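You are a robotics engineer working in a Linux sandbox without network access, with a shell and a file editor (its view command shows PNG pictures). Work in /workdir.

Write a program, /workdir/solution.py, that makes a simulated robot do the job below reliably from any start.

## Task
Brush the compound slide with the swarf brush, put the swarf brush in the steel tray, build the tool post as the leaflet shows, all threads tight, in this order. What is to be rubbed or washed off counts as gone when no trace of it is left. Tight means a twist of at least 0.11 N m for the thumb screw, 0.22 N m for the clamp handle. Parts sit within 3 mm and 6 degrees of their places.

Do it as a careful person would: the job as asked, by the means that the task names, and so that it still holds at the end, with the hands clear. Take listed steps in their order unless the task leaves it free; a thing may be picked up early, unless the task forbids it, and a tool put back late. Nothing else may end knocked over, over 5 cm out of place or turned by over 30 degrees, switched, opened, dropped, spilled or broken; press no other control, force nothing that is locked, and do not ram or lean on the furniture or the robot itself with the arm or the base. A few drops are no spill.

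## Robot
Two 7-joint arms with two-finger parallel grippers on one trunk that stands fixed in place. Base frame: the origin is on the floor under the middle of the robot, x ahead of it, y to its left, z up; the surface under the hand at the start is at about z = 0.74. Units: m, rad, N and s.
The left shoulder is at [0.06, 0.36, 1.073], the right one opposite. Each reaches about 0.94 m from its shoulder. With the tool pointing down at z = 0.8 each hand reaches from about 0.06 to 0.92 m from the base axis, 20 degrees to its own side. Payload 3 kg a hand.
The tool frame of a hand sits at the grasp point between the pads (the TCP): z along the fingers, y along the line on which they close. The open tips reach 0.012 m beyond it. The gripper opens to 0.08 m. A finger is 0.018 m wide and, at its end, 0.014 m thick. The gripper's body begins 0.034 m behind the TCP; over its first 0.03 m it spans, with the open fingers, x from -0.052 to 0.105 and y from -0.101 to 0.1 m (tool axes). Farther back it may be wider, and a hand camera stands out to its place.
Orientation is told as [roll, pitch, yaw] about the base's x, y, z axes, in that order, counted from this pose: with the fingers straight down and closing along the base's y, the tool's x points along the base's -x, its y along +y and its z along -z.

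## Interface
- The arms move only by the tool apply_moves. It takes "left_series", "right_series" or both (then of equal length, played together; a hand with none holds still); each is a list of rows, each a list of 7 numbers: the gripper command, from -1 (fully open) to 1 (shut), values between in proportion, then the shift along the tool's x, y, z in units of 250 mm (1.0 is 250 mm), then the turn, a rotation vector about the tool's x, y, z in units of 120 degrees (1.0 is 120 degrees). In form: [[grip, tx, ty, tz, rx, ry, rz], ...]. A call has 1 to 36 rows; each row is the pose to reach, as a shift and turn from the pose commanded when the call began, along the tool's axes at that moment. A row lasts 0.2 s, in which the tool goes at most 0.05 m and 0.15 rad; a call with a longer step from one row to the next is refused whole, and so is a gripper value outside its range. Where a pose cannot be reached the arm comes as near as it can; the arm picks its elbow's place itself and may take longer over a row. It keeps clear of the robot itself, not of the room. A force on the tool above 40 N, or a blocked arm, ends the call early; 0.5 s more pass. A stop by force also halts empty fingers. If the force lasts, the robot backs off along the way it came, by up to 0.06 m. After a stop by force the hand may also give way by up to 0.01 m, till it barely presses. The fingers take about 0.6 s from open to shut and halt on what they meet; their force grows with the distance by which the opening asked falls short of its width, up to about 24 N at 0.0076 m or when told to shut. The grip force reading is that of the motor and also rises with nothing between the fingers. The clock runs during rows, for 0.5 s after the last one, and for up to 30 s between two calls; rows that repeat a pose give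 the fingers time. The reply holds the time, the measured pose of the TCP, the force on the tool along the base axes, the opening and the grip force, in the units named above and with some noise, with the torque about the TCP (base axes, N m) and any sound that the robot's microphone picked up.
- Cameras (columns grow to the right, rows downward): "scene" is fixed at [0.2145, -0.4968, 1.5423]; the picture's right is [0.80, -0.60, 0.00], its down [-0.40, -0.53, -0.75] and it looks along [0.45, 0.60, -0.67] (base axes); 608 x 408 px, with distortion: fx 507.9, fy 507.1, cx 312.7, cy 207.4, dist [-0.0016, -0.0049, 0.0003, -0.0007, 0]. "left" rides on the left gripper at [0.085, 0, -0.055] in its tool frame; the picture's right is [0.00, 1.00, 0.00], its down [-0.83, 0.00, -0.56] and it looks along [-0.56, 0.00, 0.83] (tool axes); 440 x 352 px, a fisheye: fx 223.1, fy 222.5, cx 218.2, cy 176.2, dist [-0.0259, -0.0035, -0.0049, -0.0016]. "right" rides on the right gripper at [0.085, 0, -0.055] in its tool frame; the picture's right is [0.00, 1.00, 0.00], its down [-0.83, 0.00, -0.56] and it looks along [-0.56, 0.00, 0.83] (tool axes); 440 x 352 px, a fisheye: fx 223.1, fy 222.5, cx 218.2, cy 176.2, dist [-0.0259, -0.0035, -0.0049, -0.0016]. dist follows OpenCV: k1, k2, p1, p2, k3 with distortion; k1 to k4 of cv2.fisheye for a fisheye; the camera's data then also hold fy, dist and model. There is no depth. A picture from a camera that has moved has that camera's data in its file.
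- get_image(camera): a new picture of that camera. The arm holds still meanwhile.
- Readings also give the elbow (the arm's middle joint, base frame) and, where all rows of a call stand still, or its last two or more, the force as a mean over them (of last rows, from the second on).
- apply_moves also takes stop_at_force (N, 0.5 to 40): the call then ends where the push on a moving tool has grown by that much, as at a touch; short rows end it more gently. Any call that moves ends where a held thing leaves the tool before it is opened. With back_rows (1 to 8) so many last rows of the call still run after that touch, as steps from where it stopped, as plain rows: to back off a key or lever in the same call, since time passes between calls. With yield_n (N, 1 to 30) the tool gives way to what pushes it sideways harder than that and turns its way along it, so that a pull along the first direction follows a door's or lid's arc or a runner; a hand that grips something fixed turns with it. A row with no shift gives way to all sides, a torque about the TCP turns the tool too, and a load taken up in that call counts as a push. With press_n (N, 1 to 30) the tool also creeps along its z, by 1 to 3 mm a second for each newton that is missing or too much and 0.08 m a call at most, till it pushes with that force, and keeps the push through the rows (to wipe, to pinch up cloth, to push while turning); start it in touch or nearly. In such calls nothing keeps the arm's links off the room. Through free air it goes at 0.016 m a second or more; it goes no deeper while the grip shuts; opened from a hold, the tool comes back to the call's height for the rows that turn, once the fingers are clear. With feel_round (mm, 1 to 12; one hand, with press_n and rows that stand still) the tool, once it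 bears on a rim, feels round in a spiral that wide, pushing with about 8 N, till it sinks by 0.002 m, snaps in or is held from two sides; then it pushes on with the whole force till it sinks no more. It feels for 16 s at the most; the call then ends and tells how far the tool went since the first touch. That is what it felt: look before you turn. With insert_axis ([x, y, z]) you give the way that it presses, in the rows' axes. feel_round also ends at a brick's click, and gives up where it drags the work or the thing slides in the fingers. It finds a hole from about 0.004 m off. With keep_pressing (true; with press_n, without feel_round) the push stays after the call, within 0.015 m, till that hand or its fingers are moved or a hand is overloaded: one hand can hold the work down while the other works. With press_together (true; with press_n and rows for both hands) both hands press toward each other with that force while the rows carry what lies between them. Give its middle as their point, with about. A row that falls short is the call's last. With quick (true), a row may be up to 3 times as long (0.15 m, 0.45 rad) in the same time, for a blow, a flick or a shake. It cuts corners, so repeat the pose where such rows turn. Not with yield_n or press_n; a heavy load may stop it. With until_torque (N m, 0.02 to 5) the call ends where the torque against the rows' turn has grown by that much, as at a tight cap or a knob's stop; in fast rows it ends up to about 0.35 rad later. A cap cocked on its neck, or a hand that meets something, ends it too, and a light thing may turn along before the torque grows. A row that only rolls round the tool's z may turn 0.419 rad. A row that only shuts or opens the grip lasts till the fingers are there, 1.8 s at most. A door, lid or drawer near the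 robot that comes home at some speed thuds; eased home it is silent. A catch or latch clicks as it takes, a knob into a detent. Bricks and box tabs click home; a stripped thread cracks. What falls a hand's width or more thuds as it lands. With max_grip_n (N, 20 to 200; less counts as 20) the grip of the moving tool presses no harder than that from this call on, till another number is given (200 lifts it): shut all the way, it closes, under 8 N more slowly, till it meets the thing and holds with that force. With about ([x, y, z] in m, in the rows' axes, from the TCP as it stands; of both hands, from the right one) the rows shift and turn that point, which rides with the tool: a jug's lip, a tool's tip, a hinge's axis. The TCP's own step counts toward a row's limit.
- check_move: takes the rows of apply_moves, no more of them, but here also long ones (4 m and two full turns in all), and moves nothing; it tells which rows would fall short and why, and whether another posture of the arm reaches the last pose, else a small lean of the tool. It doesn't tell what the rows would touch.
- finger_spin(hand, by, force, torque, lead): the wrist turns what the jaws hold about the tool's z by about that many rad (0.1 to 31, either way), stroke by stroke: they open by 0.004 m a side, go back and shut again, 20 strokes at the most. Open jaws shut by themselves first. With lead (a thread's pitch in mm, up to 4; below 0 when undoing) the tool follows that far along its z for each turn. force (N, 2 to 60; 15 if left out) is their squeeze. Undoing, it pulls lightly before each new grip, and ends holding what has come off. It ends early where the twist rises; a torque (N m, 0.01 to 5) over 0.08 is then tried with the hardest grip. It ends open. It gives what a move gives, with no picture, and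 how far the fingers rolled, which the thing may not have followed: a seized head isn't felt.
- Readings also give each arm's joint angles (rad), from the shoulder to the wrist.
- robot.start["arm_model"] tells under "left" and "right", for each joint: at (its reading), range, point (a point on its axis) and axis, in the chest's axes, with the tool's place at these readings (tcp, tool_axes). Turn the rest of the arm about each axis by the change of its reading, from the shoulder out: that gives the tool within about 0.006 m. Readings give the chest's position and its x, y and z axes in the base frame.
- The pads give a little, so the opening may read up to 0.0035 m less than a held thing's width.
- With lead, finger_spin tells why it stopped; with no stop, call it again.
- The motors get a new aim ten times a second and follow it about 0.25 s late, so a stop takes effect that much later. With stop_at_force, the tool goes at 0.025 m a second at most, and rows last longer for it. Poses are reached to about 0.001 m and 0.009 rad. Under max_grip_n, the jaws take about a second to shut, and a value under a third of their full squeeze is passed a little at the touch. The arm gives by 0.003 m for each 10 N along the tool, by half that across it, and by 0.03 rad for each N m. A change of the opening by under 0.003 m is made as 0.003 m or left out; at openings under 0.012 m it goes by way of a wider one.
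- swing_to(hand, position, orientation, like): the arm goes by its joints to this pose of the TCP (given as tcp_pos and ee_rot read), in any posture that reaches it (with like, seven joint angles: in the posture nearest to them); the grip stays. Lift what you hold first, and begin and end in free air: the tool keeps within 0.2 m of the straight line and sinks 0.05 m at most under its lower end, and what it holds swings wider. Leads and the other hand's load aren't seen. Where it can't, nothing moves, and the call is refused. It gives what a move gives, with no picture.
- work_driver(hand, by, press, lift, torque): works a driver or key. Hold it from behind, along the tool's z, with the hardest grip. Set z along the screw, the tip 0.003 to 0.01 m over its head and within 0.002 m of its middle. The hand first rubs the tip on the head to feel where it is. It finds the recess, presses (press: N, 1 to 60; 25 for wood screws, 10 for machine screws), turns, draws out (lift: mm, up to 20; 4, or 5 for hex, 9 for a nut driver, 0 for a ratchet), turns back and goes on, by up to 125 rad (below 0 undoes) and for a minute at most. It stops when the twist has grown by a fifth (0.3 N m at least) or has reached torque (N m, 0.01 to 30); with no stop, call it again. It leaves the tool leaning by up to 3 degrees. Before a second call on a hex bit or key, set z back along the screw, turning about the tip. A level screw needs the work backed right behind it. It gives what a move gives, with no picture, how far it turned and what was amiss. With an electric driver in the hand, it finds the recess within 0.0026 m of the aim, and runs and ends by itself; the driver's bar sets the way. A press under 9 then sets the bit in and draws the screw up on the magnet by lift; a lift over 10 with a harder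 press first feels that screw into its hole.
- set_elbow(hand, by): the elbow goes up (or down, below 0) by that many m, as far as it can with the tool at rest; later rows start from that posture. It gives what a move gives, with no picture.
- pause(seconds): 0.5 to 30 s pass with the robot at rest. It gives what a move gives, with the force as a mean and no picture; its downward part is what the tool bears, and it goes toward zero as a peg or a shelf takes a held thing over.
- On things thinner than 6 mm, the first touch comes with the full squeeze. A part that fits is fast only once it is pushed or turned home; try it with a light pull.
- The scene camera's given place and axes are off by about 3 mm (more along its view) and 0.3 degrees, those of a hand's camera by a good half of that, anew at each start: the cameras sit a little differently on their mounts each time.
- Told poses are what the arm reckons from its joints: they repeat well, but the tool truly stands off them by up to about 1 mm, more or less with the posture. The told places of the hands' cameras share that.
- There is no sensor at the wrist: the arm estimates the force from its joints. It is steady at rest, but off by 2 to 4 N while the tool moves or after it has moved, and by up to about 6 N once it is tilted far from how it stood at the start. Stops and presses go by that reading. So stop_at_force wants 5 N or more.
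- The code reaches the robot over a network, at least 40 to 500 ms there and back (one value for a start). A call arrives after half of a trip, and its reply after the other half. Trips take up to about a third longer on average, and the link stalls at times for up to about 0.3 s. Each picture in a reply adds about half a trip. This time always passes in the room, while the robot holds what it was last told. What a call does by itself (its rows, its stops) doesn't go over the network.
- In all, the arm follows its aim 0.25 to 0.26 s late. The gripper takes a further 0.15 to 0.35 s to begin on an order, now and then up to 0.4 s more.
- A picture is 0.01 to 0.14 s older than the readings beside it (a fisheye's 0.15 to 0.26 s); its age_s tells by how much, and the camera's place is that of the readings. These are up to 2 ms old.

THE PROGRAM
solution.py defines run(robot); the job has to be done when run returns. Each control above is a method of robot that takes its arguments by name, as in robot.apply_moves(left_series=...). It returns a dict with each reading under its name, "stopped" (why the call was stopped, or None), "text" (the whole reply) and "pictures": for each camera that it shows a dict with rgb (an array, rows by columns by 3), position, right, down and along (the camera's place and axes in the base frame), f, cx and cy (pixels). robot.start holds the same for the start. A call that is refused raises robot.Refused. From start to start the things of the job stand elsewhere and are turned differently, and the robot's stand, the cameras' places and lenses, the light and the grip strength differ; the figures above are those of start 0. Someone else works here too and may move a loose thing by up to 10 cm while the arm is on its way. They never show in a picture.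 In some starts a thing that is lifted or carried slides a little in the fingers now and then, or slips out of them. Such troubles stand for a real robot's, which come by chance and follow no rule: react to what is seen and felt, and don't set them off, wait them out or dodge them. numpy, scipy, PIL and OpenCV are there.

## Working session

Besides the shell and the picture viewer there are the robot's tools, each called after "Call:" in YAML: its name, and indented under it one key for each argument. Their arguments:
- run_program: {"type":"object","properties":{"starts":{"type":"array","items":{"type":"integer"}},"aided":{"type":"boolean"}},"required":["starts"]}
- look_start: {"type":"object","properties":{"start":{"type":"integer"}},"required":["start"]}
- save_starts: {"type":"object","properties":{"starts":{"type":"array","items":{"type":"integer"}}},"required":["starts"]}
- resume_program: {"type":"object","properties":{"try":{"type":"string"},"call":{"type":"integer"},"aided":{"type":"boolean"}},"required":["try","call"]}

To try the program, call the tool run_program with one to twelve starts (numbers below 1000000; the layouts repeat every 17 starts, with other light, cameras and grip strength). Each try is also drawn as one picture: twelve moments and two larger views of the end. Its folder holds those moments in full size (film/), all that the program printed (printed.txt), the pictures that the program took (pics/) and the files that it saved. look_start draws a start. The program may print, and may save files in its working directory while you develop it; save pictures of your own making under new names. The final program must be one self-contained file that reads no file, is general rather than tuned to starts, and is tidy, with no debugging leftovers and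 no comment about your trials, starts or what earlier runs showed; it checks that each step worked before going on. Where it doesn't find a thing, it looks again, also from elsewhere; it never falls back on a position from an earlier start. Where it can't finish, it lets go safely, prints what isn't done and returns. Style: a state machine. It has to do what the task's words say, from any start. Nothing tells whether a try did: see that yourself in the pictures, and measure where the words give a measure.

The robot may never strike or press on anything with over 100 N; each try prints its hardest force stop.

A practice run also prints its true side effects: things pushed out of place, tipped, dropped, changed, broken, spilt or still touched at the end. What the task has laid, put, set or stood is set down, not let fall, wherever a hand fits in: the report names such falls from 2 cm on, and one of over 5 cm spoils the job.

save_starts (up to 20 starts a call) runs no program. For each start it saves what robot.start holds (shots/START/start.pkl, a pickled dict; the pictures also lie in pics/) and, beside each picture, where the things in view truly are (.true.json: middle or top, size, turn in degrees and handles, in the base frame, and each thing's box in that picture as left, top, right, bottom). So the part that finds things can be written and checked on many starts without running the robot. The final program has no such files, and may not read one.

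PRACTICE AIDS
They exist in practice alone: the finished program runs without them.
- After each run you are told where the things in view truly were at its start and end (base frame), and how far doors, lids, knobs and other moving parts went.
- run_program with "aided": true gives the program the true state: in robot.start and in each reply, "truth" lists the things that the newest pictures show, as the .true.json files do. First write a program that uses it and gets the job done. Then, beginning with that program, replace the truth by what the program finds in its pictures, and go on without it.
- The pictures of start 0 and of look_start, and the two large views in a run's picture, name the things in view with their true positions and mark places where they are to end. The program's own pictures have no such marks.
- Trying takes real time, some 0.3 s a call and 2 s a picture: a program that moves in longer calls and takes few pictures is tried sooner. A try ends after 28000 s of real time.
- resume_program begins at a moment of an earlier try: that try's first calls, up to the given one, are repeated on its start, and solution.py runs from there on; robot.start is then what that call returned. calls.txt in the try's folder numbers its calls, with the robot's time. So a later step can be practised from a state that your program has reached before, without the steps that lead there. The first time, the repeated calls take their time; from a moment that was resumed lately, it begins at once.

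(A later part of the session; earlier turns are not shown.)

```bash
cd /workdir; cat src/l*.py
```

```text
# ---------------------------------------------------------------- the job

class State(Enum):
    ORIENT = 'find the board'
    SURVEY = 'find the things'
    SECURE = 'stand the leaning screws in their rack'
    BRUSH = 'brush the compound slide'
    STOW = 'put the swarf brush in the tray'
    FIT = 'fit'
    ALIGN = 'align'
    SCREW_IN = 'screw in'
    TIGHTEN = 'tighten'
    RUN_DOWN = 'screw down'
    CLAMP = 'pull tight'
    INSPECT = 'inspect the tool post'
    RECOVER = 'empty the hands'
    FINISH = 'take the hands away'
    DONE = 'end'


@dataclass(eq=False)
class Step:
    state: State
    seat: Seat = None
    done: bool = False
    rounds: int = 0

    def __str__(self):
        return f'{self.state.value} the {self.seat.kind.name}' if self.seat else self.state.value


def all_steps():
    """The job in the leaflet's order. Screwing shakes what is loose, so parts are aligned as they get clamped."""
    pin, sleeve, turret, red, blue, *screws, washer, collar, handle = SEATS
    steps = [(State.BRUSH,), (State.STOW,)] + [(State.FIT, seat) for seat in (pin, sleeve, turret, red, blue)]
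    for screw, tool in itertools.zip_longest(screws, (blue, red)):
        align = [(State.ALIGN, tool)] if tool else []
        steps += align + [(State.FIT, screw), (State.SCREW_IN, screw)] + align
    steps += [(State.TIGHTEN, screw) for screw in screws] + [(State.ALIGN, turret)]
    steps += [(State.FIT, seat) for seat in (washer, collar, handle)]
    return [Step(*step) for step in steps + [(State.RUN_DOWN, handle), (State.CLAMP, handle), (State.INSPECT,)]]


class Job(Worker):
    """The state machine: each state's method does its step, checks it and names the next state."""
    TRIES = 8

    def __init__(self, robot):
        super().__init__(robot)
        self.robot = robot
        self.steps, self.secured, self.turned = all_steps(), set(), Counter()
        self.setbacks, self.chance = Counter(), np.random.default_rng(0)
        self.surveys = 0
        self.swarf = self.vantage = self.unproven = None
        self.faults = []

    def run(self):
        state = State.ORIENT
        while state is not State.DONE:
            try:
                enter(self, state)
                state = getattr(self, state.name.lower())()
            except Setback as setback:
                print(f'{state.name.lower()}: {setback}')
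                trace('SETBACK', setback)
                self.setbacks[self.stage()] += 1
                state = State.RECOVER if self.tries() <= self.TRIES + 1 else State.DONE
        undone = dict.fromkeys([str(step) for step in self.open_steps()] + self.faults)
        print('Not done: ' + '; '.join(undone) if undone else 'The job is done.')

    def open_steps(self):
        fitted = self.bench.fitted if self.bench else {}
        return [step for step in self.steps if not (step.seat in fitted if step.state is State.FIT else step.done)]

    @property
    def step(self):
        return next(iter(self.open_steps()), None)

    def stage(self):
        return self.step, len(self.secured)

    def tries(self):
        return self.setbacks[self.stage()]

    def doubt(self, *shape):
        """Chance costs, so that what has failed is not tried in just the same way again."""
        return self.chance.uniform(0, min(self.tries(), 2), shape)

    def leaning(self):
        """The screws that lie against an edge, off which they may slip and roll away."""
        tilts = {screw: angle_between(screw.pose[:3, 2], UP) for screw in self.bench.spare(SCREW)}
        return [screw for screw, tilt in tilts.items()
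                if screw not in self.secured and min(abs(tilt - rest) for rest in SCREW.rests) > 5]

    def due(self):
        if self.leaning():
            return State.SECURE
        return self.step.state if self.step else State.FINISH

    def advance(self):
        self.step.done, self.unproven = True, None
        return self.due()

    def sits(self, views):
        """Whether the views show the unproven part in its seat, as far down as it has been screwed."""
        seat, part = self.unproven
        left = max(1 - self.turned[seat] / seat.turns, 0) if seat.twist else 0
        seated = shift(z=seat.short * left) @ self.bench.seat_pose(seat)
        poses = [seated]
        if part.kind is HANDLE:
            poses = [seated @ turn('z', heading(inv(seated) @ part.pose)), on_stand(HANDLE, seated, views)[0]]
        allowed = 2.5 if part.kind in TOOLS else 1.3 if part.kind is TURRET else 0.95
        return misfit(self.bench, part, poses, views) < allowed

    def prove(self, arm):
        """See that the unproven part sits, from where the hand is, and from either side of that if it must be."""
        seat, part = self.unproven
        above, views = arm.pose, [self.look_from(arm, arm.pose)]
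        if seat in self.bench.fitted:
            self.locate(self.bench.the(seat.carrier), views)
        if not self.sits(views):
            arm.set_opening(WIDE_OPEN)
            if not self.sits(views + [self.look_from(arm, shift(z=30) @ above @ shift(y=way)) for way in (60, -60)]):
                raise Setback(f'the {part.kind.name} does not sit in its place')

    def orient(self):
        if self.tries():
            for arm in self.arms:
                self.park(arm)
        self.bench = find_bench([arm.view(None if self.tries() else self.robot.start['pictures'][arm.side]) for arm in self.arms])
        return State.SURVEY

    def survey(self):
        views = self.look_around((0, 45, -45)[self.surveys % 3])
        if not self.surveys:
            calibrate(self.bench, views, self.arms)
        if self.unproven:
            seat, part = self.unproven
            for carrier in dict.fromkeys((SLIDE, seat.carrier)):
                track(self.bench, self.bench.the(carrier), views)
            if self.sits(nearest_views(views, self.bench.seat_pose(seat)[:3, 3], 4)):
                self.bench.fitted[seat] = part
            elif part.kind is not HANDLE:
                self.bench.fitted.pop(seat, None)
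            self.unproven = None
        find_things(self.bench, views, self.arms)
        for arm in self.arms:
            arm.offset = shift(*arm.pads)
        self.surveys += 1
        return self.due()

    def secure(self):
        screw = self.leaning()[0]
        holes = self.bench.stands(screw)
        if holes and self.tries() < 3:
            self.leave(*self.bring(screw, holes[0], self.doubt))
        self.secured.add(screw)
        return self.due()

    def brush(self):
        """Sweep ever deeper until two looks in a row find no swarf, or only the slide's own pattern stays."""
        brush, slide = self.bench.the(BRUSH), self.bench.the(SLIDE)
        arm, drop = self.bring(brush, self.bench.sweep(self.bench.terrain(brush)), self.doubt)
        terrain = drop.route.terrain
        if self.swarf is None:
            points = apply(slide.pose, SWARF + [(x, y, 0.5) for x in ticks(40, 12) for y in ticks(34, 12)])
            self.vantage = inv(slide.pose) @ arm.vantage(points, terrain)
            self.swarf = self.look_at_swarf(arm, self.vantage, terrain)
        left = [1.0]
        for deeper in DIPS:
            drop = drop.route.drop(arm)
            if drop.place is not drop.route.goal:
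                raise Setback('the swarf brush has turned in the fingers')
            self.sweep(arm, drop, deeper)
            left.append(swarf_left(self.swarf, self.look_at_swarf(arm, self.vantage, terrain)))
            if max(left[-2:]) < 0.3:
                break
        if left[-1] > 0.6 or left[-2] - left[-1] > 0.3:
            raise Setback('some swarf does not come off')
        return self.advance()

    def stow(self):
        brush = self.bench.the(BRUSH)
        arm, drop = self.bring(brush, self.bench.tray_place(), self.doubt)
        self.leave(arm, drop)
        self.locate(brush, [self.look_from(arm, shift(z=70) @ arm.pose)])
        if not self.bench.in_tray(brush):
            raise Setback('the swarf brush does not lie in the tray')
        return self.advance()

    def fit(self):
        seat = self.step.seat
        parts = self.bench.spare(seat.kind)
        if not parts:
            raise Setback(f'no {seat.kind.name} is found')
        for step in self.steps:
            step.done &= step.seat is not seat
        part = parts[self.tries() // 2 % len(parts)]
        arm, drop = self.bring(part, self.bench.goal(seat), self.doubt)
        self.unproven, self.turned[seat] = (seat, part), drop.run / 360
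        self.let_go(arm, drop.opening)
        self.prove(arm)
        self.bench.fitted[seat], self.unproven = part, None
        return self.due()

    def align(self):
        """See that a part lies well within its place; if not, ease off any screw that clamps it and slide it there."""
        step, seat = self.step, self.step.seat
        part, views = self.bench.fitted[seat], self.look_at_post()
        if seat.carrier is TURRET:
            self.locate(self.bench.the(TURRET), views)
        clamping = [other for other in self.steps
                    if other.state is State.SCREW_IN and other.done and other.seat.pose[0, 3] == seat.pose[0, 3]]
        off = misfit(self.bench, part, [self.bench.seat_pose(seat)], views)
        if off < min(0.45 + 0.1 * (step.rounds + len(clamping)), 1):
            return self.advance()
        step.rounds += 1
        if np.isinf(off) or step.rounds % 8 == 0:
            self.unproven = (seat, part) if part.kind in TOOLS and not clamping else None
            raise Setback(f'the {part.kind.name} does not stay in its place')
        for other in clamping:
            other.done = False
            self.wind(other.seat, other.seat.turns - 0.35)
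        self.nudge(part, self.bench.seat_pose(seat), self.doubt)
        return self.due()

    def wind(self, seat, turns):
        """Turn a screw in or out till it has had so many turns; returns the arm."""
        screw = self.bench.fitted[seat]
        pick, run = self.reach_fitted(screw, self.doubt, threaded=True)
        while abs(way := np.clip(360 * (turns - self.turned[seat]), -run, run)) > 10:
            self.grip_anew(pick, screw, max(-way, 0))
            self.stroke(pick.arm, screw.place, way)
            self.turned[seat] += (way - 2) / 360
        self.turned[seat] = min(self.turned[seat], seat.turns)
        self.let_go(pick.arm, pick.opening)
        return pick.arm

    def screw_in(self):
        """Give a screw all its turns and a little more."""
        seat = self.step.seat
        screw = self.bench.fitted[seat]
        self.unproven, screw.pose = (seat, screw), shift(z=self.bench.seat_pose(seat)[2, 3] + 2 - screw.place[2]) @ screw.pose
        self.prove(self.wind(seat, seat.turns + 1 / 6))
        return self.advance()

    def tighten(self):
        """Turn a screw until a stroke is resisted at once with the twist, and then snatch it round some more."""
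        seat = self.step.seat
        screw = self.bench.fitted[seat]
        pick, run = self.reach_fitted(screw, self.doubt, threaded=True)
        for _ in range(8):
            self.grip_anew(pick, screw)
            if self.stroke(pick.arm, screw.place, run, seat.twist) < 26:
                break
        else:
            self.faults.append(str(self.step))
        for _ in range(7):
            self.grip_anew(pick, screw, snatch=min(run, 90))
        self.let_go(pick.arm, pick.opening)
        self.locate(self.bench.the(TURRET), [self.look_from(pick.arm, pick.arm.pose)])
        return self.advance()

    def overturn(self, seat):
        """The angle by which a threaded part has come past its last full turn."""
        return 360 * (self.turned[seat] - seat.turns)

    def count_turn(self, pick):
        """Let go of the handle and see how far it has come round with the hand; returns that angle."""
        seat, handle = self.unproven
        before = handle.pose
        handle.pose = before @ turn('z', -clockwise(pick.hand[:3, 1], pick.arm.pose[:3, 1]))
        self.let_go(pick.arm, pick.opening)
        self.prove(pick.arm)
        angle = clockwise(before[:3, 0], handle.pose[:3, 0])
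        self.turned[seat] += angle / 360
        trace('turned', angle, 'past', self.overturn(seat))
        return angle

    def run_down(self):
        """Turn the handle by its hub until it has had its turns or no longer follows the fingers."""
        seat = self.step.seat
        handle = self.bench.fitted[seat]
        self.unproven = seat, handle
        while (left := 25 - self.overturn(seat)) > 15:
            pick, run = self.reach_fitted(handle, self.doubt, threaded=True)
            self.grip_anew(pick, handle)
            self.stroke(pick.arm, handle.place, min(run, left), pace=12)
            if self.count_turn(pick) < 10:
                break
        return self.advance()

    def clamp(self):
        """Push the lever on until it is well past its last turn, or goes no further, and takes more than the twist."""
        seat = self.step.seat
        handle = self.bench.fitted[seat]
        self.unproven = seat, handle
        for _ in range(20):
            pick, run = self.reach_fitted(handle, self.doubt, threaded=True, by=LEVER)
            twist = self.push_lever(pick, handle, np.clip(CLAMPING_TURN + 9 - self.overturn(seat), 12, run))
            if (self.count_turn(pick) < 1.5 or self.overturn(seat) > CLAMPING_TURN) and twist > seat.twist:
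                return self.advance()
        raise Setback('the clamp handle does not get tight')

    def inspect(self):
        """See that the later steps have left the earlier parts in their places."""
        views = self.look_at_post()
        self.locate(self.bench.the(SLIDE), views)
        for seat, part in self.bench.fitted.items():
            if TURRET in (seat.kind, seat.carrier) and misfit(self.bench, part, [self.bench.seat_pose(seat)], views) > 1:
                self.faults.append(f'keep the {part.kind.name} in its place')
        return self.advance()

    def recover(self):
        """Empty the hands and take them off the work."""
        for arm in self.out:
            arm.rest()
            holding = arm.asked == 0 and arm.opening > 1
            if holding and arm.load and arm.load not in (self.unproven or ()):
                self.put_away(arm, self.doubt)
            elif holding:
                self.let_go(arm, arm.opening + 5)
            elif self.bench:
                self.lose_load(arm)
                arm.feel(arm.pose @ shift(z=-BACK_OFF), 5, 15)
        if self.tries() >= self.TRIES:
            return State.FINISH
        return State.SURVEY if self.bench else State.ORIENT

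    def finish(self):
        for arm in self.arms:
            self.park(arm)
        return State.DONE


def run(robot):
    Job(robot).run()
```

```bash
cd /workdir; cat src/k*.py
```

```text
# ---------------------------------------------------------------- taking, placing and turning

DOWN = turn('y', 180)
SURVEY_LANES = {'left': (260, 130, 0), 'right': (-390, -260, -130)}
PITCH, MOST_TWIST, LEVER_FORCE, CLAMPING_TURN = 1.5, 0.6, 12, 48
# Where else to try when a part lands on a rim: along the line of sight, which is less sure, and across it.
PECKS = np.array(sorted(((1.15 * (x + y % 2 / 2), y) for x in range(-6, 7) for y in range(-3, 4)),
                        key=lambda at: np.hypot(at[0], 1.4 * at[1]))[1:61])
# What tilts in the fingers once it has landed on a rim, and is then best laid down flat.
FLIMSY = (WASHER,)


def spiral(hand, middle, angle, pitch=0.0, pace=21):
    """Poses that turn the hand clockwise about the vertical through a point, sinking by the pitch for each turn."""
    angles = np.linspace(0, angle, int(abs(angle) // (pace if hand[2, 2] < -0.9999 else min(pace, 8))) + 2)[1:]
    return [shift(z=-pitch * part / 360) @ twirled(hand, middle, -part) for part in angles]


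def clockwise(first, second):
    """The angle, from -90 on, by which the second direction lies clockwise of the first when seen from above."""
    return (np.degrees(np.arctan2(first[1], first[0]) - np.arctan2(second[1], second[0])) + 90) % 360 - 90


class Worker:
    """Works on the bench with one arm at a time, while the other one waits aside."""

    def __init__(self, robot):
        self.arms = [Arm(robot, 'left'), Arm(robot, 'right')]
        self.out, self.bench = list(self.arms), None

    def park(self, arm):
        if arm in self.out:
            terrain = self.bench.terrain(arm.load) if self.bench else Terrain(arm.pose[:3, 3], [])
            arm.travel(shift(470, 500 if arm.side == 'left' else -500, 1060) @ DOWN, terrain, 60)
            self.out.remove(arm)

    def use(self, arm):
        for other in self.arms:
            if other is not arm:
                self.park(other)
        self.out = [arm]

    def look(self, arm):
        view = arm.view()
        view.expect(self.bench.scene())
        return view

    def look_from(self, arm, pose):
        """A view from this pose, or from one higher up and nearer the shoulder where that is needed."""
        inward, terrain = unit((arm.chain.points[0] - pose[:3, 3]) * (1, 1, 0)), self.bench.terrain()
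        poses = np.array([arm.raised(shift(*inward * way) @ pose, terrain) for way in range(0, 200, 20)])
        arm.travel(poses[np.argmin(arm.chain.solve(poses)[1] + 0.25 * np.arange(len(poses)))], terrain, 60)
        return self.look(arm)

    def look_around(self, aside):
        """Views of the whole bench from its near and from its far side, with their lanes shifted aside."""
        views = []
        for arm in sorted(self.arms, key=lambda arm: arm not in self.out):
            self.use(arm)
            arm.set_opening(WIDE_OPEN)
            lanes = SURVEY_LANES[arm.side]
            poses = [shift(-85, y + aside, 135) @ DOWN for y in lanes]
            poses += [shift(17, y + aside, 130) @ turn('y', -15) @ turn('z', 180) @ DOWN for y in lanes[::-1]]
            views += [self.look_from(arm, self.bench.board.pose @ pose) for pose in poses]
        return views

    def look_over(self, arm, hand):
        """Views of what is before the hand at this pose: from above on either side, and from close by."""
        side = np.sign(dot(hand[:3, 1], arm.pose[:3, 3] - hand[:3, 3]) + 1e-9)
        poses = [shift(z=80) @ hand @ shift(y=80 * way) for way in (side, -side)]
        return [self.look_from(arm, pose) for pose in poses + [shift(z=25) @ hand @ shift(z=-BACK_OFF)]]

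    def locate(self, thing, views):
        if not confirm(self.bench, thing, views):
            raise Setback(f'the {thing.kind.name} is no longer where it was')

    def take(self, thing, route):
        """Look at the thing closely, grip it and lift it clear; returns the arm that holds it."""
        pick = route.pick(thing)
        self.use(pick.arm)
        pick.arm.set_opening(max(pick.opening, 40))
        self.locate(thing, self.look_over(pick.arm, pick.hand))
        pick = route.pick(thing)
        arm = pick.arm
        self.reach(arm, pick.hand, pick.opening)
        arm.set_opening(0)
        trace('grip', thing.kind.name, arm.opening, 'for', pick.width, arm.force)
        missed = point_in(inv(arm.pose), pick.hand[:3, 3]) * (1, 0, 1)
        arm.square = arm.holds(pick.width)
        if not arm.square and (arm.opening < 3 or abs(arm.opening - pick.width) > 8 or not arm.feel(shift(z=6) @ arm.pose, 2, 16)):
            raise Setback(f'the {thing.kind.name} is not between the fingers as meant')
        arm.load, arm.width = thing, pick.width if arm.square else arm.opening + 1
        arm.hold = arm.grasped = shift(*missed) @ pick.hold
        arm.move(shift(z=12) @ arm.pose, arm.raised(arm.pose, route.terrain, 20), stride=12)
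        self.feel_load(arm)
        return arm

    def reach(self, arm, hand, opening):
        """Bring the opened fingers in along their length."""
        self.use(arm)
        before, terrain = hand @ shift(z=-BACK_OFF), self.bench.terrain()
        arm.set_opening(opening)
        arm.travel(arm.raised(before, terrain), terrain, 20)
        arm.move(before, stride=20)
        arm.feel(hand, 3, TOUCH + 2)
        trace('reached', arm.stopped or '', point_in(inv(arm.pose), hand[:3, 3]))
        if arm.short_of(hand) > 2.5:
            raise Setback('the fingers do not get round the thing')

    @staticmethod
    def feel_load(arm):
        if abs(arm.opening + 1 - arm.width) > 4:
            raise Setback(f'the {arm.load.kind.name} has slipped in the fingers')

    def check_load(self, arm):
        """Make sure that the load is still held, and see how; returns the view."""
        self.feel_load(arm)
        view = self.look(arm)
        check_hold(self.bench, arm, view)
        return view

    def carry(self, arm, route):
        """Bring the load over the place where it is best put, and make sure of both; returns the drop."""
        def hand():
            return shift(*drop.place.anchor.pose[:3, :3] @ drop.place.aside) @ drop.pose @ inv(arm.hold)

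        drop = route.drop(arm)
        for _ in range(4):
            planned = hand()
            arm.travel(arm.raised(planned, route.terrain), route.terrain, 20)
            view = self.check_load(arm)
            if drop.place.anchor is not self.bench.board:
                self.locate(drop.place.anchor, [view])
            change = step_between(planned, hand())
            if norm(change[:3]) < 3 and norm(change[3:]) < 0.08:
                return drop
            drop = route.drop(arm)
        raise Setback(f'the {arm.load.kind.name} does not keep still in the fingers')

    def bring(self, thing, goal, doubt):
        """Take a thing to its goal, by way of stops if need be; returns the arm, which still holds it, and the drop."""
        for _ in range(4):
            terrain = self.bench.terrain(thing)
            route = Route(thing.kind, goal, self.bench.stops(thing, terrain), terrain, self.arms, doubt)
            arm = next((arm for arm in self.arms if arm.load is thing), None) or self.take(thing, route)
            drop = self.deliver(arm, route)
            if drop.place is goal:
                return arm, drop
            self.leave(arm, drop)
        raise Setback(f'no hold is found to bring the {thing.kind.name} to its place')

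    def deliver(self, arm, route):
        """Carry the load on and, unless it is to work there, let it down; if it misses at first, look once more."""
        drop = self.carry(arm, route)
        if not drop.place.reaches and not self.lower(arm, drop, insist=False):
            drop = self.carry(arm, route)
            self.lower(arm, drop, insist=True)
        return drop

    def lower(self, arm, drop, insist):
        """Let the load down until it bears at its place, feeling for the way in where it catches above that.

        Unless told to insist, it gives up, and tells so, if the load lands on the first rim.
        """
        place, goal = drop.place, drop.pose @ inv(arm.hold)
        start, free = shift(*place.anchor.pose[:3, :3] @ place.aside) @ goal, max(place.catches, default=8) + 7
        arm.move(*(shift(z=height) @ start for height in (max(arm.pose[2, 3] - goal[2, 3], free), free + 12, free)))
        if any(place.aside):
            self.slide_in(arm, shift(z=2.5) @ start, shift(z=2.5) @ goal)
        across = unit(goal[:3, 1] * (1, 1, 0))
        pecks = PECKS[:12] if arm.load.kind in FLIMSY else PECKS
        shifts = iter([shift(*aside) for aside in pecks @ [np.cross(across, UP), across]])
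        twirls = iter([twirled(np.eye(4), drop.pose[:3, 3], way * angle) for angle in (2, 4, 6, 8) for way in (1, -1)])
        aim, jams, home = goal, 0, drop.lift + (3.5 if place.catches else 15)
        while (height := self.sink(arm, aim, place.catches)) > home or drop.run and not self.thread_on(arm, drop.run):
            rims = [catch for catch in place.catches if -6 < height - catch < (np.inf if catch == place.catches[0] else 3)]
            if rims and rims[0] == place.catches[0] and not insist:
                return False
            if rims:
                changes = twirls if place.keyed and rims[0] == place.catches[-1] else shifts
                aim = self.peck(arm, (change @ goal for change in changes), height)
            elif place.catches and (jams := jams + 1) < 5:
                arm.feel(shift(z=max(height - 8, -2)) @ aim, 0.7, 2 * TOUCH)
                trace('pushed', (arm.pose - aim)[:3, 3], arm.force)
            else:
                raise Setback(f'the {arm.load.kind.name} does not go down to its place')
        if place.catches and not drop.run:
            self.check_load(arm)
            off, tilt = norm(arm.load.place - drop.pose[:3, 3]), angle_between(arm.load.pose[:3, 2], drop.pose[:3, 2])
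            if off > drop.lift + 7 or tilt > 20:
                raise Setback(f'the {arm.load.kind.name} has given way in the fingers')
        return True

    @staticmethod
    def slide_in(arm, start, end):
        arm.feel(start, 4)
        arm.feel(end, 1.5)
        trace('slid in', arm.stopped, (arm.pose - end)[:3, 3], arm.force)
        if arm.short_of(end) > 2.5:
            raise Setback(f'the {arm.load.kind.name} does not go into its slot')

    @staticmethod
    def sink(arm, aim, catches):
        """Go down, slowest past the catches, until the load bears or is past the aim; returns the height over that."""
        heights = [arm.pose[2, 3] - aim[2, 3]]
        while heights[-1] > -4:
            heights.append(heights[-1] - (0.7 if any(-3 < heights[-1] - catch < 5 for catch in (*catches, 0)) else 2.2))
        arm.play([shift(z=height) @ aim for height in heights + heights[-1:]], stop_at_force=TOUCH)
        trace('sank', (arm.stopped or 'free')[:18], (arm.pose - aim)[:3, 3], arm.force, arm.opening)
        return arm.pose[2, 3] - aim[2, 3]

    @staticmethod
    def peck(arm, aims, height):
        """Try the aims gently in turn, from a rim at this height; returns the first at which the load goes in."""
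        for aim in aims:
            lifted = shift(z=aim[2, 3] + height + 2 - arm.pose[2, 3]) @ arm.pose
            poses = [lifted] * 2 + [shift(z=height + above) @ aim for above in (2, 2, 0.5, -1, -2.2, -2.2)]
            arm.play(poses, stop_at_force=3 * TOUCH)
            trace('peck', (arm.pose - aim)[:3, 3] - height * UP, arm.force, arm.stopped)
            if arm.pose[2, 3] - aim[2, 3] < height - 1.6:
                return aim
        raise Setback(f'the {arm.load.kind.name} does not find its way in')

    def thread_on(self, arm, run):
        """Turn the load by the run, and tell whether it then withstands a light pull; if not, turn it back."""
        start, middle = arm.pose, arm.load.place
        self.stroke(arm, middle, run)
        lifted = shift(z=5) @ arm.pose
        caught = not arm.feel(lifted, 0.7) and arm.short_of(lifted) > 2.5
        trace('pulled', caught, arm.short_of(lifted), arm.force)
        if not caught:
            arm.move(lifted, shift(z=5) @ start)
        return caught

    @staticmethod
    def let_go(arm, opening):
        arm.set_opening(opening)
        arm.load = None
        arm.move(arm.pose @ shift(z=-BACK_OFF), stride=10, slack=10)

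    def leave(self, arm, drop):
        thing = arm.load
        self.let_go(arm, drop.opening)
        thing.pose = drop.pose

    def lose_load(self, arm):
        """Reckon that what the hand held has fallen straight down, which is where to look for it first."""
        thing, arm.load = arm.load, None
        if thing:
            thing.pose = min(thing.pose, self.bench.terrain(thing).settled(thing.kind, thing.pose[None])[0],
                             key=lambda pose: pose[2, 3])

    def put_away(self, arm, doubt):
        """Set the load down at a stop, or, if it is not held as it should be, by touch on a bare spot."""
        thing, terrain = arm.load, self.bench.terrain(arm.load)
        arm.move(arm.raised(arm.pose, terrain, 10), stride=10, slack=30)
        stops = (self.bench.clearings(thing.kind, terrain) if thing.kind in FLIMSY else []) + self.bench.stops(thing, terrain)
        try:
            self.feel_load(arm)
            self.leave(arm, self.deliver(arm, Route(thing.kind, stops[0], stops[1:], terrain, self.arms, doubt)))
        except Setback:
            spots = apply(self.bench.board.pose, self.bench.bare_spots(terrain))
            spot = min(spots, key=lambda spot: norm(spot - arm.chain.points[0]))
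            hand = shift(*spot) @ turn('z', heading(arm.pose @ DOWN)) @ DOWN
            arm.travel(arm.raised(hand, terrain, 60), terrain, 20)
            arm.feel(hand, 2.5)
            self.let_go(arm, arm.opening + 12)

    def look_at_swarf(self, arm, vantage, terrain):
        slide = self.bench.the(SLIDE)
        arm.travel(arm.raised(slide.pose @ vantage, terrain), terrain, 60)
        view = self.check_load(arm)
        self.locate(slide, [view])
        view.expect(self.bench.scene())
        return swarf_grain(slide, view)

    @staticmethod
    def sweep(arm, drop, deeper):
        """One bout of strokes to and fro over the swarf."""
        slide, terrain = drop.place.anchor, drop.route.terrain
        middle = shift(z=drop.lift - deeper) @ drop.local @ inv(arm.hold)
        arm.travel(arm.raised(slide.pose @ middle, terrain), terrain, 20)
        arm.move(slide.pose @ middle, stride=10, slack=10)
        arm.move(*[slide.pose @ shift(*corner) @ middle for corner in [*STROKES, (0, 0)]], stride=16, slack=10)
        arm.move(shift(z=40) @ arm.pose, stride=16, slack=20)

    def reach_fitted(self, part, doubt, threaded=False, by=None):
        """Bring the fingers round a part that is fitted; returns the pick, and how far the part can be turned then."""
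        grasps = grasps_of(by or part.kind)
        upright = np.flatnonzero((grasps.poses[:, 2, 2] < -0.78) & (grasps.widths == grasps.widths[0]))
        firm = upright[np.argsort(grasps.costs[upright])[:700]]
        grasps = Grasps(grasps.poses[firm], grasps.widths[firm], grasps.costs[firm])
        place = Place(part, SPINS if threaded else symmetries(part.kind), threaded=threaded)
        table = Table(place, grasps, self.bench.terrain(part), self.arms)
        costs = table.costs[..., :len(symmetries(part.kind))] + (grasps.costs + doubt(*table.costs.shape[:2]))[..., None]
        costs += [[[2 * (arm not in self.out)]] for arm in self.arms]
        cost, index = cheapest(costs)
        if np.isinf(cost):
            raise Setback(f'no way is found to grip the {part.kind.name}')
        opening = np.roll(table.openings[index[1]], -index[2])[:table.runs[index] + 1].min()
        trace('plan stroke', self.arms[index[0]].side, cost, 'tilt', angle_between(table.hands[index[1:]][:3, 2], -UP), 'run', 15 * table.runs[index], 'opening', opening, grasps.poses[index[1]][:3, 3], heading(grasps.poses[index[1]]))
        pick = Pick(self.arms[index[0]], table.hands[index[1:]], opening, inv(grasps.poses[index[1]]), grasps.widths[0])
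        self.reach(pick.arm, pick.hand, pick.opening)
        return pick, 15 * table.runs[index]

    @staticmethod
    def grip_anew(pick, part, angle=0.0, snatch=0.0):
        """Take the opened fingers round a part to this angle from the pick, and shut them.

        With a snatch they shut while the hand is already turning on by that much, which bites harder than a steady grip.
        """
        arm, start = pick.arm, twirled(pick.hand, part.place, -angle)
        here = arm.aim @ arm.offset
        turned = clockwise(pick.hand[:3, 1], here[:3, 1]) - angle
        back = [here, here, *spiral(start, part.place, turned)[::-1], start]
        onward = spiral(start, part.place, snatch, pace=max(snatch / 6.5, 1))
        arm.follow(back + onward, 4, [pick.opening] * len(back) + [0])
        trace('grip', part.kind.name, arm.opening, arm.force)
        if not arm.holds(pick.width):
            raise Setback(f'the {part.kind.name} is not between the fingers as meant')

    @staticmethod
    def stroke(arm, middle, run, twist=MOST_TWIST, pace=21):
        """Turn the hand about a point by the run, or until it is resisted with the twist; returns the angle."""
        start = arm.pose
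        arm.play(spiral(start, middle, run, PITCH, pace), until_torque=twist)
        trace('stroke', twist, run, clockwise(start[:3, 1], arm.pose[:3, 1]), 'torque', arm.torque, 'force', arm.force, 'STOP' if arm.stopped else '')
        return clockwise(start[:3, 1], arm.pose[:3, 1])

    @staticmethod
    def push_lever(pick, handle, angle):
        """Push the handle's ball on by the angle with one finger; returns the twist (N m) that this took.

        The force readings hold only while the arm rests, so the push is told from how they change as the fingers open.
        """
        arm = pick.arm
        arm.set_opening(pick.width)
        free = arm.play(spiral(arm.aim @ arm.offset, handle.place, angle, PITCH, 1.5), stop_at_force=LEVER_FORCE)
        pushing = arm.force
        arm.set_opening(pick.opening)
        lever = (arm.pose[:3, 3] - handle.place) / 1000
        trace('lever', free, clockwise(pick.hand[:3, 1], arm.pose[:3, 1]), 'twist', np.cross(lever, pushing - arm.force)[2], pushing, arm.force)
        return np.cross(lever, pushing - arm.force)[2] if free else norm(lever[:2]) * (LEVER_FORCE - 4)

    def nudge(self, part, pose, doubt):
        """Grip a fitted part and slide it the little way to this pose."""
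        pick, _ = self.reach_fitted(part, doubt)
        self.grip_anew(pick, part)
        pick.arm.feel(pose @ inv(part.pose) @ pick.hand, 1, 2 * TOUCH)
        self.bench.move(part, pose)
        self.let_go(pick.arm, pick.opening)

    def look_at_post(self):
        """Views of the tool post from the near side, by the arm that is at work."""
        arm, middle = self.out[0], self.bench.the(TURRET).place
        arm.set_opening(WIDE_OPEN)
        return [self.look_from(arm, shift(*middle + (-30, way, 110)) @ turn('z', -way / 2) @ DOWN) for way in (70, 0, -70)]
```

```bash
cd /workdir; cat src/h*.py src/i*.py
```

```text
# ---------------------------------------------------------------- choosing grasps and ways

@dataclass
class Pinch:
    """Two opposite faces to hold a thing by, along the y of this pose; half is their size along x and z."""
    pose: np.ndarray
    width: float
    half: tuple
    cost: float = 0.0


TOOL_PINCHES = [Pinch(shift(x), 12, (7, 6)) for x in (-44, 0, 43)]
PINCHES = {
    BRUSH: [Pinch(shift(-28), 17.8, (12, 4.5)), Pinch(shift(-56), 17.8, (6, 4.5), 2), Pinch(shift(-84), 20, (6, 4.5), 3),
            Pinch(shift(30), 38, (10, 6.5), 4)],
    PIN: [Pinch(shift(), 8, (0, 10)), Pinch(turn('x', 90), 21, (3, 3), 3)],
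    SLEEVE: [Pinch(shift(), 20, (0, 20)), Pinch(turn('x', 90), 42, (9, 9), 3)],
    TURRET: [Pinch(shift(z=14), 58, (28, 7))],
    RED_TOOL: TOOL_PINCHES,
    BLUE_TOOL: TOOL_PINCHES,
    SCREW: [Pinch(shift(), 18, (0, 5.5)), Pinch(shift(z=-19), 7.5, (0, 12), 3),
            Pinch(shift(-6.3) @ turn('y', -90) @ turn('z', 90), 12, (3.5, 2.4), 3),
            Pinch(shift(z=-35.5) @ turn('y', -80.2) @ shift(20.5) @ turn('z', 90), 44, (2.5, 3), 6)],
    WASHER: [Pinch(shift(), 26, (1, 2))],
    COLLAR: [Pinch(shift(), 24, (0, 7)), Pinch(turn('x', 90), 14, (9, 9), 3)],
    HANDLE: [Pinch(turn('z', angle), 28, (0, 17), abs(angle) / 150) for angle in (0, 35, -35, 65, -65, 78, -78, 90)]
    + [Pinch(turn('x', 90), 36, (10, 10), 3)],
    LEVER: [Pinch(shift(*HANDLE_BALL) @ turn('z', angle), 26, (3, 3), abs(angle) / 15) for angle in (0, 15, -15, 28, -28)],
}
SLANTS = (5, 12, 20, 30, 37, 45, 52, 60, 75, 90, 105, 120, 135, 150, 165)
DEPTHS = (0, 3, 5.5, 7.5, 9, 10.5, 12, 13.5, 15, 16.5)
SPINS = np.array([turn('z', -angle) for angle in range(0, 360, 15)])


@dataclass
class Grasps:
    """Poses of the hand in a thing's frame, the widths that it meets there, and how poor each hold is."""
    poses: np.ndarray
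    widths: np.ndarray
    costs: np.ndarray


def pinch_grasps(kind, pinch, awkward):
    along = pinch.pose[2, 2] > 0.5
    slants = [0] + [side * slant for slant in SLANTS for side in (-1, 1) if slant <= 90 or kind is SCREW and along]
    rolls = (0,) if kind.repeat <= 180 and along else (0, 180)
    aims = np.array([turn('y', 180 - slant) @ turn('z', roll) for slant in slants for roll in rolls])
    anchors = np.array([shift(z=z) for z in ticks(pinch.half[1], 9)])
    asides, depths = ((-6, -3, 0, 3, 6), DEPTHS) if awkward else ((0,), DEPTHS[:7])
    offsets = np.array([shift(aside, 0, -depth) for aside in asides for depth in depths])
    poses = (anchors[:, None, None] @ aims[:, None] @ offsets).reshape(-1, 4, 4)
    patch = np.array([(x, 0, z) for x in ticks(pinch.half[0], 1.5) for z in ticks(pinch.half[1], 0.5)])
    on_pad = apply(inv(poses), patch)[..., ::2] - PAD_MIDDLE
    touching = (np.abs(on_pad) < PAD_HALF - 0.8).all(2)[..., None]
    middle = (on_pad * touching).sum(1) / (touching.sum(1) + 1e-9)
    extent = np.sqrt(12 * ((on_pad - middle[:, None]) ** 2 * touching).sum((1, 2)) / (touching.sum((1, 2)) + 1e-9))
    costs = pinch.cost + 3 * np.maximum(1 - extent / 10, 0) + 0.5 * (norm(middle) / 8) ** 2
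    least, firm = {WASHER: (1.9, 2), PIN: (2.9, 3)}.get(kind, (2.9, 6))
    costs += np.maximum(firm - extent, 0)
    poses, costs = pinch.pose @ poses[extent > least], costs[extent > least]
    points = apply(inv(poses), kind.skin[0][thinned(len(kind.skin[0]), 300)])
    points = np.concatenate([points, points + 14 * UP], 1)
    clear = np.min([shape.distance(points).min(1) for shape in hand_kind(pinch.width + 5).shapes], 0) > 1
    return poses[clear], np.full(clear.sum(), float(pinch.width)), costs[clear]


@cache
def grasps_of(kind, awkward=False):
    """The usual holds on a kind of thing, or a choice that also has those with just an edge of the pads."""
    columns = [np.concatenate(parts) for parts in zip(*(pinch_grasps(kind, pinch, awkward) for pinch in PINCHES[kind]))]
    kept = np.sort(np.random.default_rng(0).permutation(len(columns[0]))[:5000])
    return Grasps(*(column[kept] for column in columns))


def symmetries(kind):
    """The turns that leave a thing as it is."""
    spins = SPINS[::int(kind.repeat // 15) or 1]
    return np.concatenate([spins, spins @ turn('x', 180)]) if kind in REVERSIBLE else spins


def alike(kind, poses):
    """For each pair of poses: whether a thing lies the same way in both."""
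    axes = poses[:, :3, 2] if kind.repeat == 0 else poses[:, :3, :3].reshape(-1, 9)
    return norm(axes[:, None] - axes) < 0.01


@dataclass(eq=False)
class Place:
    """Poses in another thing's frame, all as good as each other, where a thing is or may go.

    The hand has to fit in at the shifts in reaches as well. The thing comes down shifted aside, and may catch at
    the heights in catches; where it is keyed, it takes a turn to get past the last of them. Where it is threaded,
    the hand should be able to turn on through the following poses. A bare place takes a thing however it is
    held. Then is where the thing goes next, with the same hold if that can be.
    """
    anchor: Thing
    poses: np.ndarray
    catches: tuple = ()
    reaches: tuple = ()
    aside: tuple = (0, 0, 0)
    keyed: bool = False
    threaded: bool = False
    bare: bool = False
    then: 'Place' = None


def room_for(points, terrain, margins, gaps):
    """For each set of points: the widest margin within which all tops stay the matching gap below them."""
    room, left = np.zeros(len(points)), np.arange(len(points))
    for margin, gap in zip(margins, gaps):
        left = left[(points[left, :, 2] - terrain.height(points[left], margin)).min(1) > gap]
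        room[left] = margin
    return room


def appraise(hands, widths, terrain, arms):
    """For poses of the hand: their cost for each arm, the fingers' room, and the angle of each arm's last joint."""
    tilt, sideways = angle_between(hands[:, :3, 2], -UP), np.degrees(np.arcsin(np.abs(hands[:, 2, 1]).clip(0, 1)))
    cost = np.where((tilt < 68) & (sideways < 32), (tilt / 45) ** 2 + (sideways / 18) ** 2, np.inf)
    room = np.zeros(len(hands))
    for width in np.unique(widths):
        some = np.flatnonzero(np.isfinite(cost) & (widths == width))
        points = apply(hands[some], finger_points(width, width + 5))
        room[some] = room_for(points, terrain, (1, 2, 4, 7), [-0.5] * 4)
        cost[some] += np.interp(room[some], (1, 2, 4, 7), (2.5, 1, 0.3, 0), left=np.inf)
        cost[some] += np.interp((points[..., 2] - terrain.height(points, 1)).min(1), (0, 1, 3), (1.5, 0.5, 0))
    for some in np.array_split(np.flatnonzero(np.isfinite(cost)), len(hands) // 3000 + 1):
        clear = room_for(apply(hands[some], BODY_POINTS), terrain, (2, 7), (2, 6))
        cost[some] += np.interp(clear, (2, 7), (1.5, 0), left=np.inf)
    some = np.flatnonzero(np.isfinite(cost))
    costs, rolls = np.full((len(arms), len(hands)), np.inf), np.zeros((len(arms), len(hands)))
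    for i, arm in enumerate(arms if len(some) else []):
        joints, strain = arm.chain.solve(hands[some])
        clear = room_for(arm.chain.wrist_points(joints), terrain, [12], [5]) > 0
        costs[i, some], rolls[i, some] = np.where(clear, cost[some] + strain, np.inf), joints[:, 6]
    return costs, room, rolls


class Table:
    """The cost of having the hand at a place, by arm, grasp and pose of the place.

    With a skew the hand is turned off by that angle about the vertical, and closing it turns the thing after it.
    """

    def __init__(self, place, grasps, terrain, arms, skew=0):
        self.hands = place.anchor.pose @ place.poses @ grasps.poses[:, None]
        self.hands[..., :3, :3] = turn('z', skew)[:3, :3] @ self.hands[..., :3, :3]
        shape = self.hands.shape[:2]
        widths, self.costs = np.repeat(grasps.widths + abs(skew) / 2, shape[1]), 0
        for reach in dict.fromkeys((*place.reaches, place.aside, (0, 0, 0))):
            hands = shift(*place.anchor.pose[:3, :3] @ reach) @ self.hands
            costs, room, rolls = appraise(hands.reshape(-1, 4, 4), widths, terrain, arms)
            self.costs = np.maximum(self.costs, costs.reshape(-1, *shape) + (abs(skew) / 12) ** 3)
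        self.openings = np.minimum(widths + 4 + room * 1.3, WIDE_OPEN).reshape(shape)
        self.rolls, self.runs = rolls.reshape(-1, *shape), np.zeros(self.costs.shape, int)
        if place.threaded:
            self.weigh_runs()

    def weigh_runs(self):
        """Count how many poses on the hand can turn from each, and favour the long runs."""
        going, worst = np.isfinite(self.costs), self.costs
        for ahead in range(1, 13):
            later, jump = np.roll(self.costs, -ahead, 2), np.roll(self.rolls, -ahead, 2) - np.roll(self.rolls, 1 - ahead, 2)
            going = going & (later < self.costs + 1.6) & (np.abs(jump) < 1)
            self.runs, worst = self.runs + going, np.where(going, np.maximum(worst, later), worst)
        self.costs = np.where(self.runs > 1, worst + 12 / (self.runs + 1), np.inf)


def cheapest(costs):
    index = np.unravel_index(np.argmin(costs), costs.shape)
    return costs[index], index


@dataclass
class Pick:
    """The arm, the pose and the opening to come with; the thing's pose in the hand and its width afterwards."""
    arm: Arm
    hand: np.ndarray
    opening: float
    hold: np.ndarray
    width: float


@dataclass
class Drop:
    """The place and its pose to put a thing at, and the opening to let go with.

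    The hand may be stopped short of it by the lift, and can turn the thing on from there by the run.
    """
    route: 'Route'
    place: Place
    local: np.ndarray
    opening: float
    lift: float
    run: float

    @property
    def pose(self):
        return self.place.anchor.pose @ self.local


class Route:
    """The ways for a thing to its goal, directly or by setting it down at stops and taking it anew."""
    HOP, GOOD_ENOUGH, DEAD_END = 3.0, 4.0, 50.0
    LIFTS = (0, 2, 5, 10, 16)

    def __init__(self, kind, goal, stops, terrain, arms, doubt):
        self.kind, self.goal, self.stops, self.terrain, self.arms = kind, goal, stops, terrain, arms
        self.doubt = doubt
        self.consider(grasps_of(kind))

    def consider(self, grasps):
        self.grasps, self.flaws = grasps, grasps.costs + self.doubt(len(self.arms), len(grasps.costs))
        self.arrival = self.table(self.goal).costs.min(2)
        if self.goal.then:
            self.arrival += np.minimum(self.table(self.goal.then).costs.min(2), self.HOP)
        vars(self).pop('onward', None)

    def table(self, place):
        return Table(place, self.grasps, self.terrain, self.arms)

    @cached_property
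    def onward(self):
        """The least cost to the goal by arm and grasp, and for each stop that of going on from each of its poses."""
        tables = {stop: self.table(stop).costs for stop in self.stops}
        ahead, onward = self.arrival, {}
        for _ in range(3):
            for stop, costs in tables.items():
                leaving = (costs + (self.flaws + ahead)[..., None]).min((0, 1)) + self.HOP + 1.5 * stop.bare
                onward[stop] = np.where(alike(self.kind, stop.poses), leaving, np.inf).min(1)
            ahead = np.min([ahead] + [(costs + onward[stop]).min(2) for stop, costs in tables.items()], 0)
        return ahead, onward

    def pick(self, thing):
        """The best way to take the thing."""
        offers = []
        for skew in (0, 15, -15, 30, -30) if thing.kind.repeat == 0 else (0,):
            table = Table(Place(thing, symmetries(thing.kind)), self.grasps, self.terrain, self.arms, skew)
            costs = table.costs + self.flaws[..., None]
            for i, arm in enumerate(self.arms):
                costs[i] += 0.1 * np.abs(table.rolls[i] - arm.joints[6])
            cost, index = cheapest(costs + self.arrival[..., None])
            if not cost < costs.min() + self.GOOD_ENOUGH:
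                cost, index = cheapest(costs + np.minimum(self.onward[0], self.DEAD_END)[..., None])
            offers.append((cost, index, table))
            if np.isfinite(cost) and costs[index] < self.GOOD_ENOUGH:
                break
        cost, (arm, grasp, variant), table = min(offers, key=lambda offer: offer[0])
        cramped = cost > self.DEAD_END or table.costs[arm, grasp, variant] > self.GOOD_ENOUGH
        if cramped and self.grasps is grasps_of(self.kind):
            self.consider(grasps_of(self.kind, awkward=True))
            return self.pick(thing)
        if np.isinf(cost):
            raise Setback(f'no way is found to take the {thing.kind.name}')
        trace('pick', thing.kind.name, self.arms[arm].side, 'cost', cost, 'at pick', table.costs[arm, grasp, variant], 'flaw', self.flaws[arm, grasp], 'arrival', self.arrival[arm, grasp], 'tilt', angle_between(table.hands[grasp, variant][:3, 2], -UP), 'grasp', self.grasps.poses[grasp][:3, 3], self.grasps.poses[grasp][:3, 2], self.grasps.widths[grasp], table.openings[grasp, variant])
        return Pick(self.arms[arm], table.hands[grasp, variant], table.openings[grasp, variant],
                    inv(self.grasps.poses[grasp]), self.grasps.widths[grasp])

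    def drop(self, arm):
        """Where this arm, with the hold that it has, does best to put the thing."""
        grasp = Grasps(inv(arm.hold)[None], np.array([arm.width]), np.zeros(1))

        def offer(place, onward, lift):
            raised = replace(place, poses=shift(z=lift) @ place.poses)
            table = Table(raised, grasp, self.terrain, [arm])
            cost, index = cheapest(table.costs + onward + lift + 0.1 * np.abs(table.rolls - arm.joints[6]))
            return cost, Drop(self, place, place.poses[index[2]], table.openings[index[1:]], lift, 15 * table.runs[index])

        offers = [offer(self.goal, 0, lift) for lift in self.LIFTS[:2 if self.goal.catches else None] if arm.square]
        if min((cost for cost, _ in offers), default=np.inf) > self.GOOD_ENOUGH + 2:
            offers += [offer(stop, np.minimum(onward, self.DEAD_END), lift) for stop, onward in self.onward[1].items()
                       for lift in self.LIFTS if arm.square or stop.bare]
        cost, drop = min(offers, key=lambda offer: offer[0], default=(np.inf, None))
        if np.isinf(cost):
            raise Setback(f'no place is found to put the {arm.load.kind.name}')
        trace('drop', 'goal' if drop.place is self.goal else 'stop', cost, drop.pose[:3, 3], 'tilt', angle_between((drop.pose @ inv(arm.hold))[:3, 2], -UP), 'run', drop.run, 'lift', drop.lift)
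        return drop


# ---------------------------------------------------------------- what is known of the bench

TIERS = ([TRAY, SLIDE, BRUSH, RED_TOOL, BLUE_TOOL], [TURRET], [HANDLE], [SLEEVE, WASHER, COLLAR, PIN] + [SCREW] * 4)
SWARF = np.array([-63.0, 0, 0])
BRUSH_TIP, BRUSH_SLOPE, BRUSH_DIP, DIPS = (98, 0, -6), 30, 13, (0, 0, 3, 6, 9, 9)
STROKES = [(lane, way) for lane, way in zip((0, 0, -9, -9, 9, 9, 0, 0), (25, -25) * 4)]


@dataclass(eq=False)
class Seat:
    """Where a part belongs, in the frame of the thing that carries it, and how it gets there.

    A threaded part stops short of its seat, and takes about so many turns to reach the twist (N m) that it needs.
    """
    kind: Kind
    carrier: Kind
    pose: np.ndarray
    catches: tuple = ()
    aside: float = 0.0
    short: float = 0.0
    turns: float = 0.0
    twist: float = 0.0


SEATS = [
    Seat(PIN, SLIDE, shift(*PIN_HOLE, -2), (12.5,)),
    Seat(SLEEVE, SLIDE, shift(z=20.5), (70.5,)),
    Seat(TURRET, SLIDE, shift(z=21), (70.5, 41, 8.5)),
    Seat(RED_TOOL, TURRET, shift(-22.5, 0, -4) @ turn('z', 90), aside=-18),
    Seat(BLUE_TOOL, TURRET, shift(22.5, 0, -4) @ turn('z', -90), aside=18),
    *(Seat(SCREW, TURRET, shift(*at, 37.7), (14,), short=5, turns=4, twist=0.11) for at in SCREW_HOLES),
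    Seat(WASHER, SLIDE, shift(z=44), (25.5,), short=3),
    Seat(COLLAR, SLIDE, shift(z=53), (24.5,)),
    Seat(HANDLE, SLIDE, shift(z=78), (3.6,), short=7.4, turns=4, twist=0.22),
]


class Bench:
    """The board, the leaflet and the loose things; fitted holds the parts that sit in their seats."""

    def __init__(self, board, leaflet):
        self.board, self.leaflet = board, leaflet
        self.things, self.fitted = [], {}

    def the(self, kind):
        thing = next((thing for thing in self.things if thing.kind is kind), None)
        if thing is None:
            raise Setback(f'the {kind.name} is not found')
        return thing

    def spare(self, kind):
        return [thing for thing in self.things if thing.kind is kind and thing not in self.fitted.values()]

    def scene(self, *without):
        fixed = [self.board, Thing(TABLE, self.board.pose), self.leaflet]
        return fixed + [thing for thing in self.things if thing not in without]

    def terrain(self, *without):
        return Terrain(self.board.place, self.scene(*without))

    def seat_pose(self, seat):
        return self.the(seat.carrier).pose @ seat.pose

    def in_tray(self, brush):
        points = apply(inv(self.the(TRAY).pose) @ brush.pose, BRUSH.skin[0])
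        return np.all(np.abs(points) < (136, 37, 26))

    def group(self, carrier):
        """A thing with all the parts that are fitted to it."""
        parts = [part for seat, part in self.fitted.items() if seat.carrier is carrier.kind]
        return [carrier] + [thing for part in parts for thing in self.group(part)]

    def whole(self, carrier):
        """A thing and the parts that are fitted to it, as one."""
        group = self.group(carrier)
        if len(group) == 1:
            return Thing(carrier.kind, carrier.pose)
        shapes = [shape.moved(inv(carrier.pose)) for thing in group for shape in thing.shapes()]
        return Thing(Kind(carrier.kind.name, shapes, 4), carrier.pose)

    def move(self, carrier, pose):
        change = pose @ inv(carrier.pose)
        for thing in self.group(carrier):
            thing.pose = change @ thing.pose

    def goal(self, seat):
        """The place for a part to be let down to, which for a threaded one is where the thread begins."""
        turns = SPINS if seat.twist else symmetries(seat.kind)
        poses = shift(z=seat.short) @ seat.pose @ turns
        return Place(self.the(seat.carrier), poses, seat.catches, aside=(seat.aside, 0, 0),
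                     keyed=seat.kind is TURRET, threaded=seat.kind is HANDLE)

    def sweep(self, terrain):
        """The place of the brush in the middle of the swarf, in each heading that keeps its strokes off all else."""
        slide, corners = self.the(SLIDE), tuple((x, y, -DIPS[-1]) for x, y in STROKES[2:6])
        poses = shift(*SWARF - BRUSH_DIP * UP) @ SPINS @ turn('y', BRUSH_SLOPE) @ inv(shift(*BRUSH_TIP))
        points = np.concatenate([apply(slide.pose @ shift(*corner) @ poses, BRUSH.skin[0]) for corner in corners], 1)
        clear = room_for(points + DIPS[-1] * UP, terrain, [7], [-BRUSH_DIP - 2]) > 0
        return Place(slide, poses[clear & (np.abs(poses[:, 0, 0]) < 0.3)], reaches=corners, then=self.tray_place())

    def tray_place(self):
        return Place(self.the(TRAY), shift(z=11) @ SPINS[::12])

    def stands(self, thing):
        """The free holes and pegs for a thing."""
        others = [other.place for other in self.things if other is not thing]
        catches = {SCREW: (15,), PIN: (7.5,), WASHER: (), HANDLE: (8,)}.get(thing.kind, (8,))
        return [Place(self.board, stand @ (SPINS if thing.kind is HANDLE else symmetries(thing.kind)), catches)
                for stand in STANDS.get(thing.kind, [])
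                if all(norm(point_in(self.board.pose, stand[:3, 3]) - other) > 24 for other in others)]

    def bare_spots(self, terrain):
        """The barest spot on either half of the board, in the board's frame."""
        spots = np.dstack([*np.mgrid[-140:141:4.0, -360:361:4.0], np.zeros((71, 181))])
        bare = np.abs(terrain.height(apply(self.board.pose, spots), 2) - self.board.place[2]) < 1
        room = 4 * ndimage.distance_transform_edt(np.pad(bare, 1))[1:-1, 1:-1]
        merit = np.minimum(room, 55) - 0.15 * np.maximum(spots[..., 0], 0) - 0.03 * np.abs(spots[..., 1])
        return [spots[half][merit[half].argmax()] for half in (spots[..., 1] > 0, spots[..., 1] < 0)]

    def clearings(self, kind, terrain):
        """Places for a thing to rest on the bare spots."""
        places = []
        steady = {SCREW: SCREW.rests[1:2], HANDLE: LYING}.get(kind, kind.rests)
        for spot, rest in itertools.product(self.bare_spots(terrain), steady):
            rolls = SPINS[:1] if rest in (0, *LYING) else SPINS[::12]
            poses = np.concatenate(SPINS[:, None] @ tilted(rest) @ rolls)
            lowest = apply(poses[0], kind.creases[:, 0])[:, 2].min()
            poses = shift(*spot - lowest * UP) @ poses
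            poses = poses[room_for(apply(self.board.pose @ poses, kind.skin[0]), terrain, [7], [-1.5]) > 0]
            if len(poses):
                places.append(Place(self.board, poses, bare=True))
        return places

    def stops(self, thing, terrain):
        return self.stands(thing) + self.clearings(thing.kind, terrain)
```

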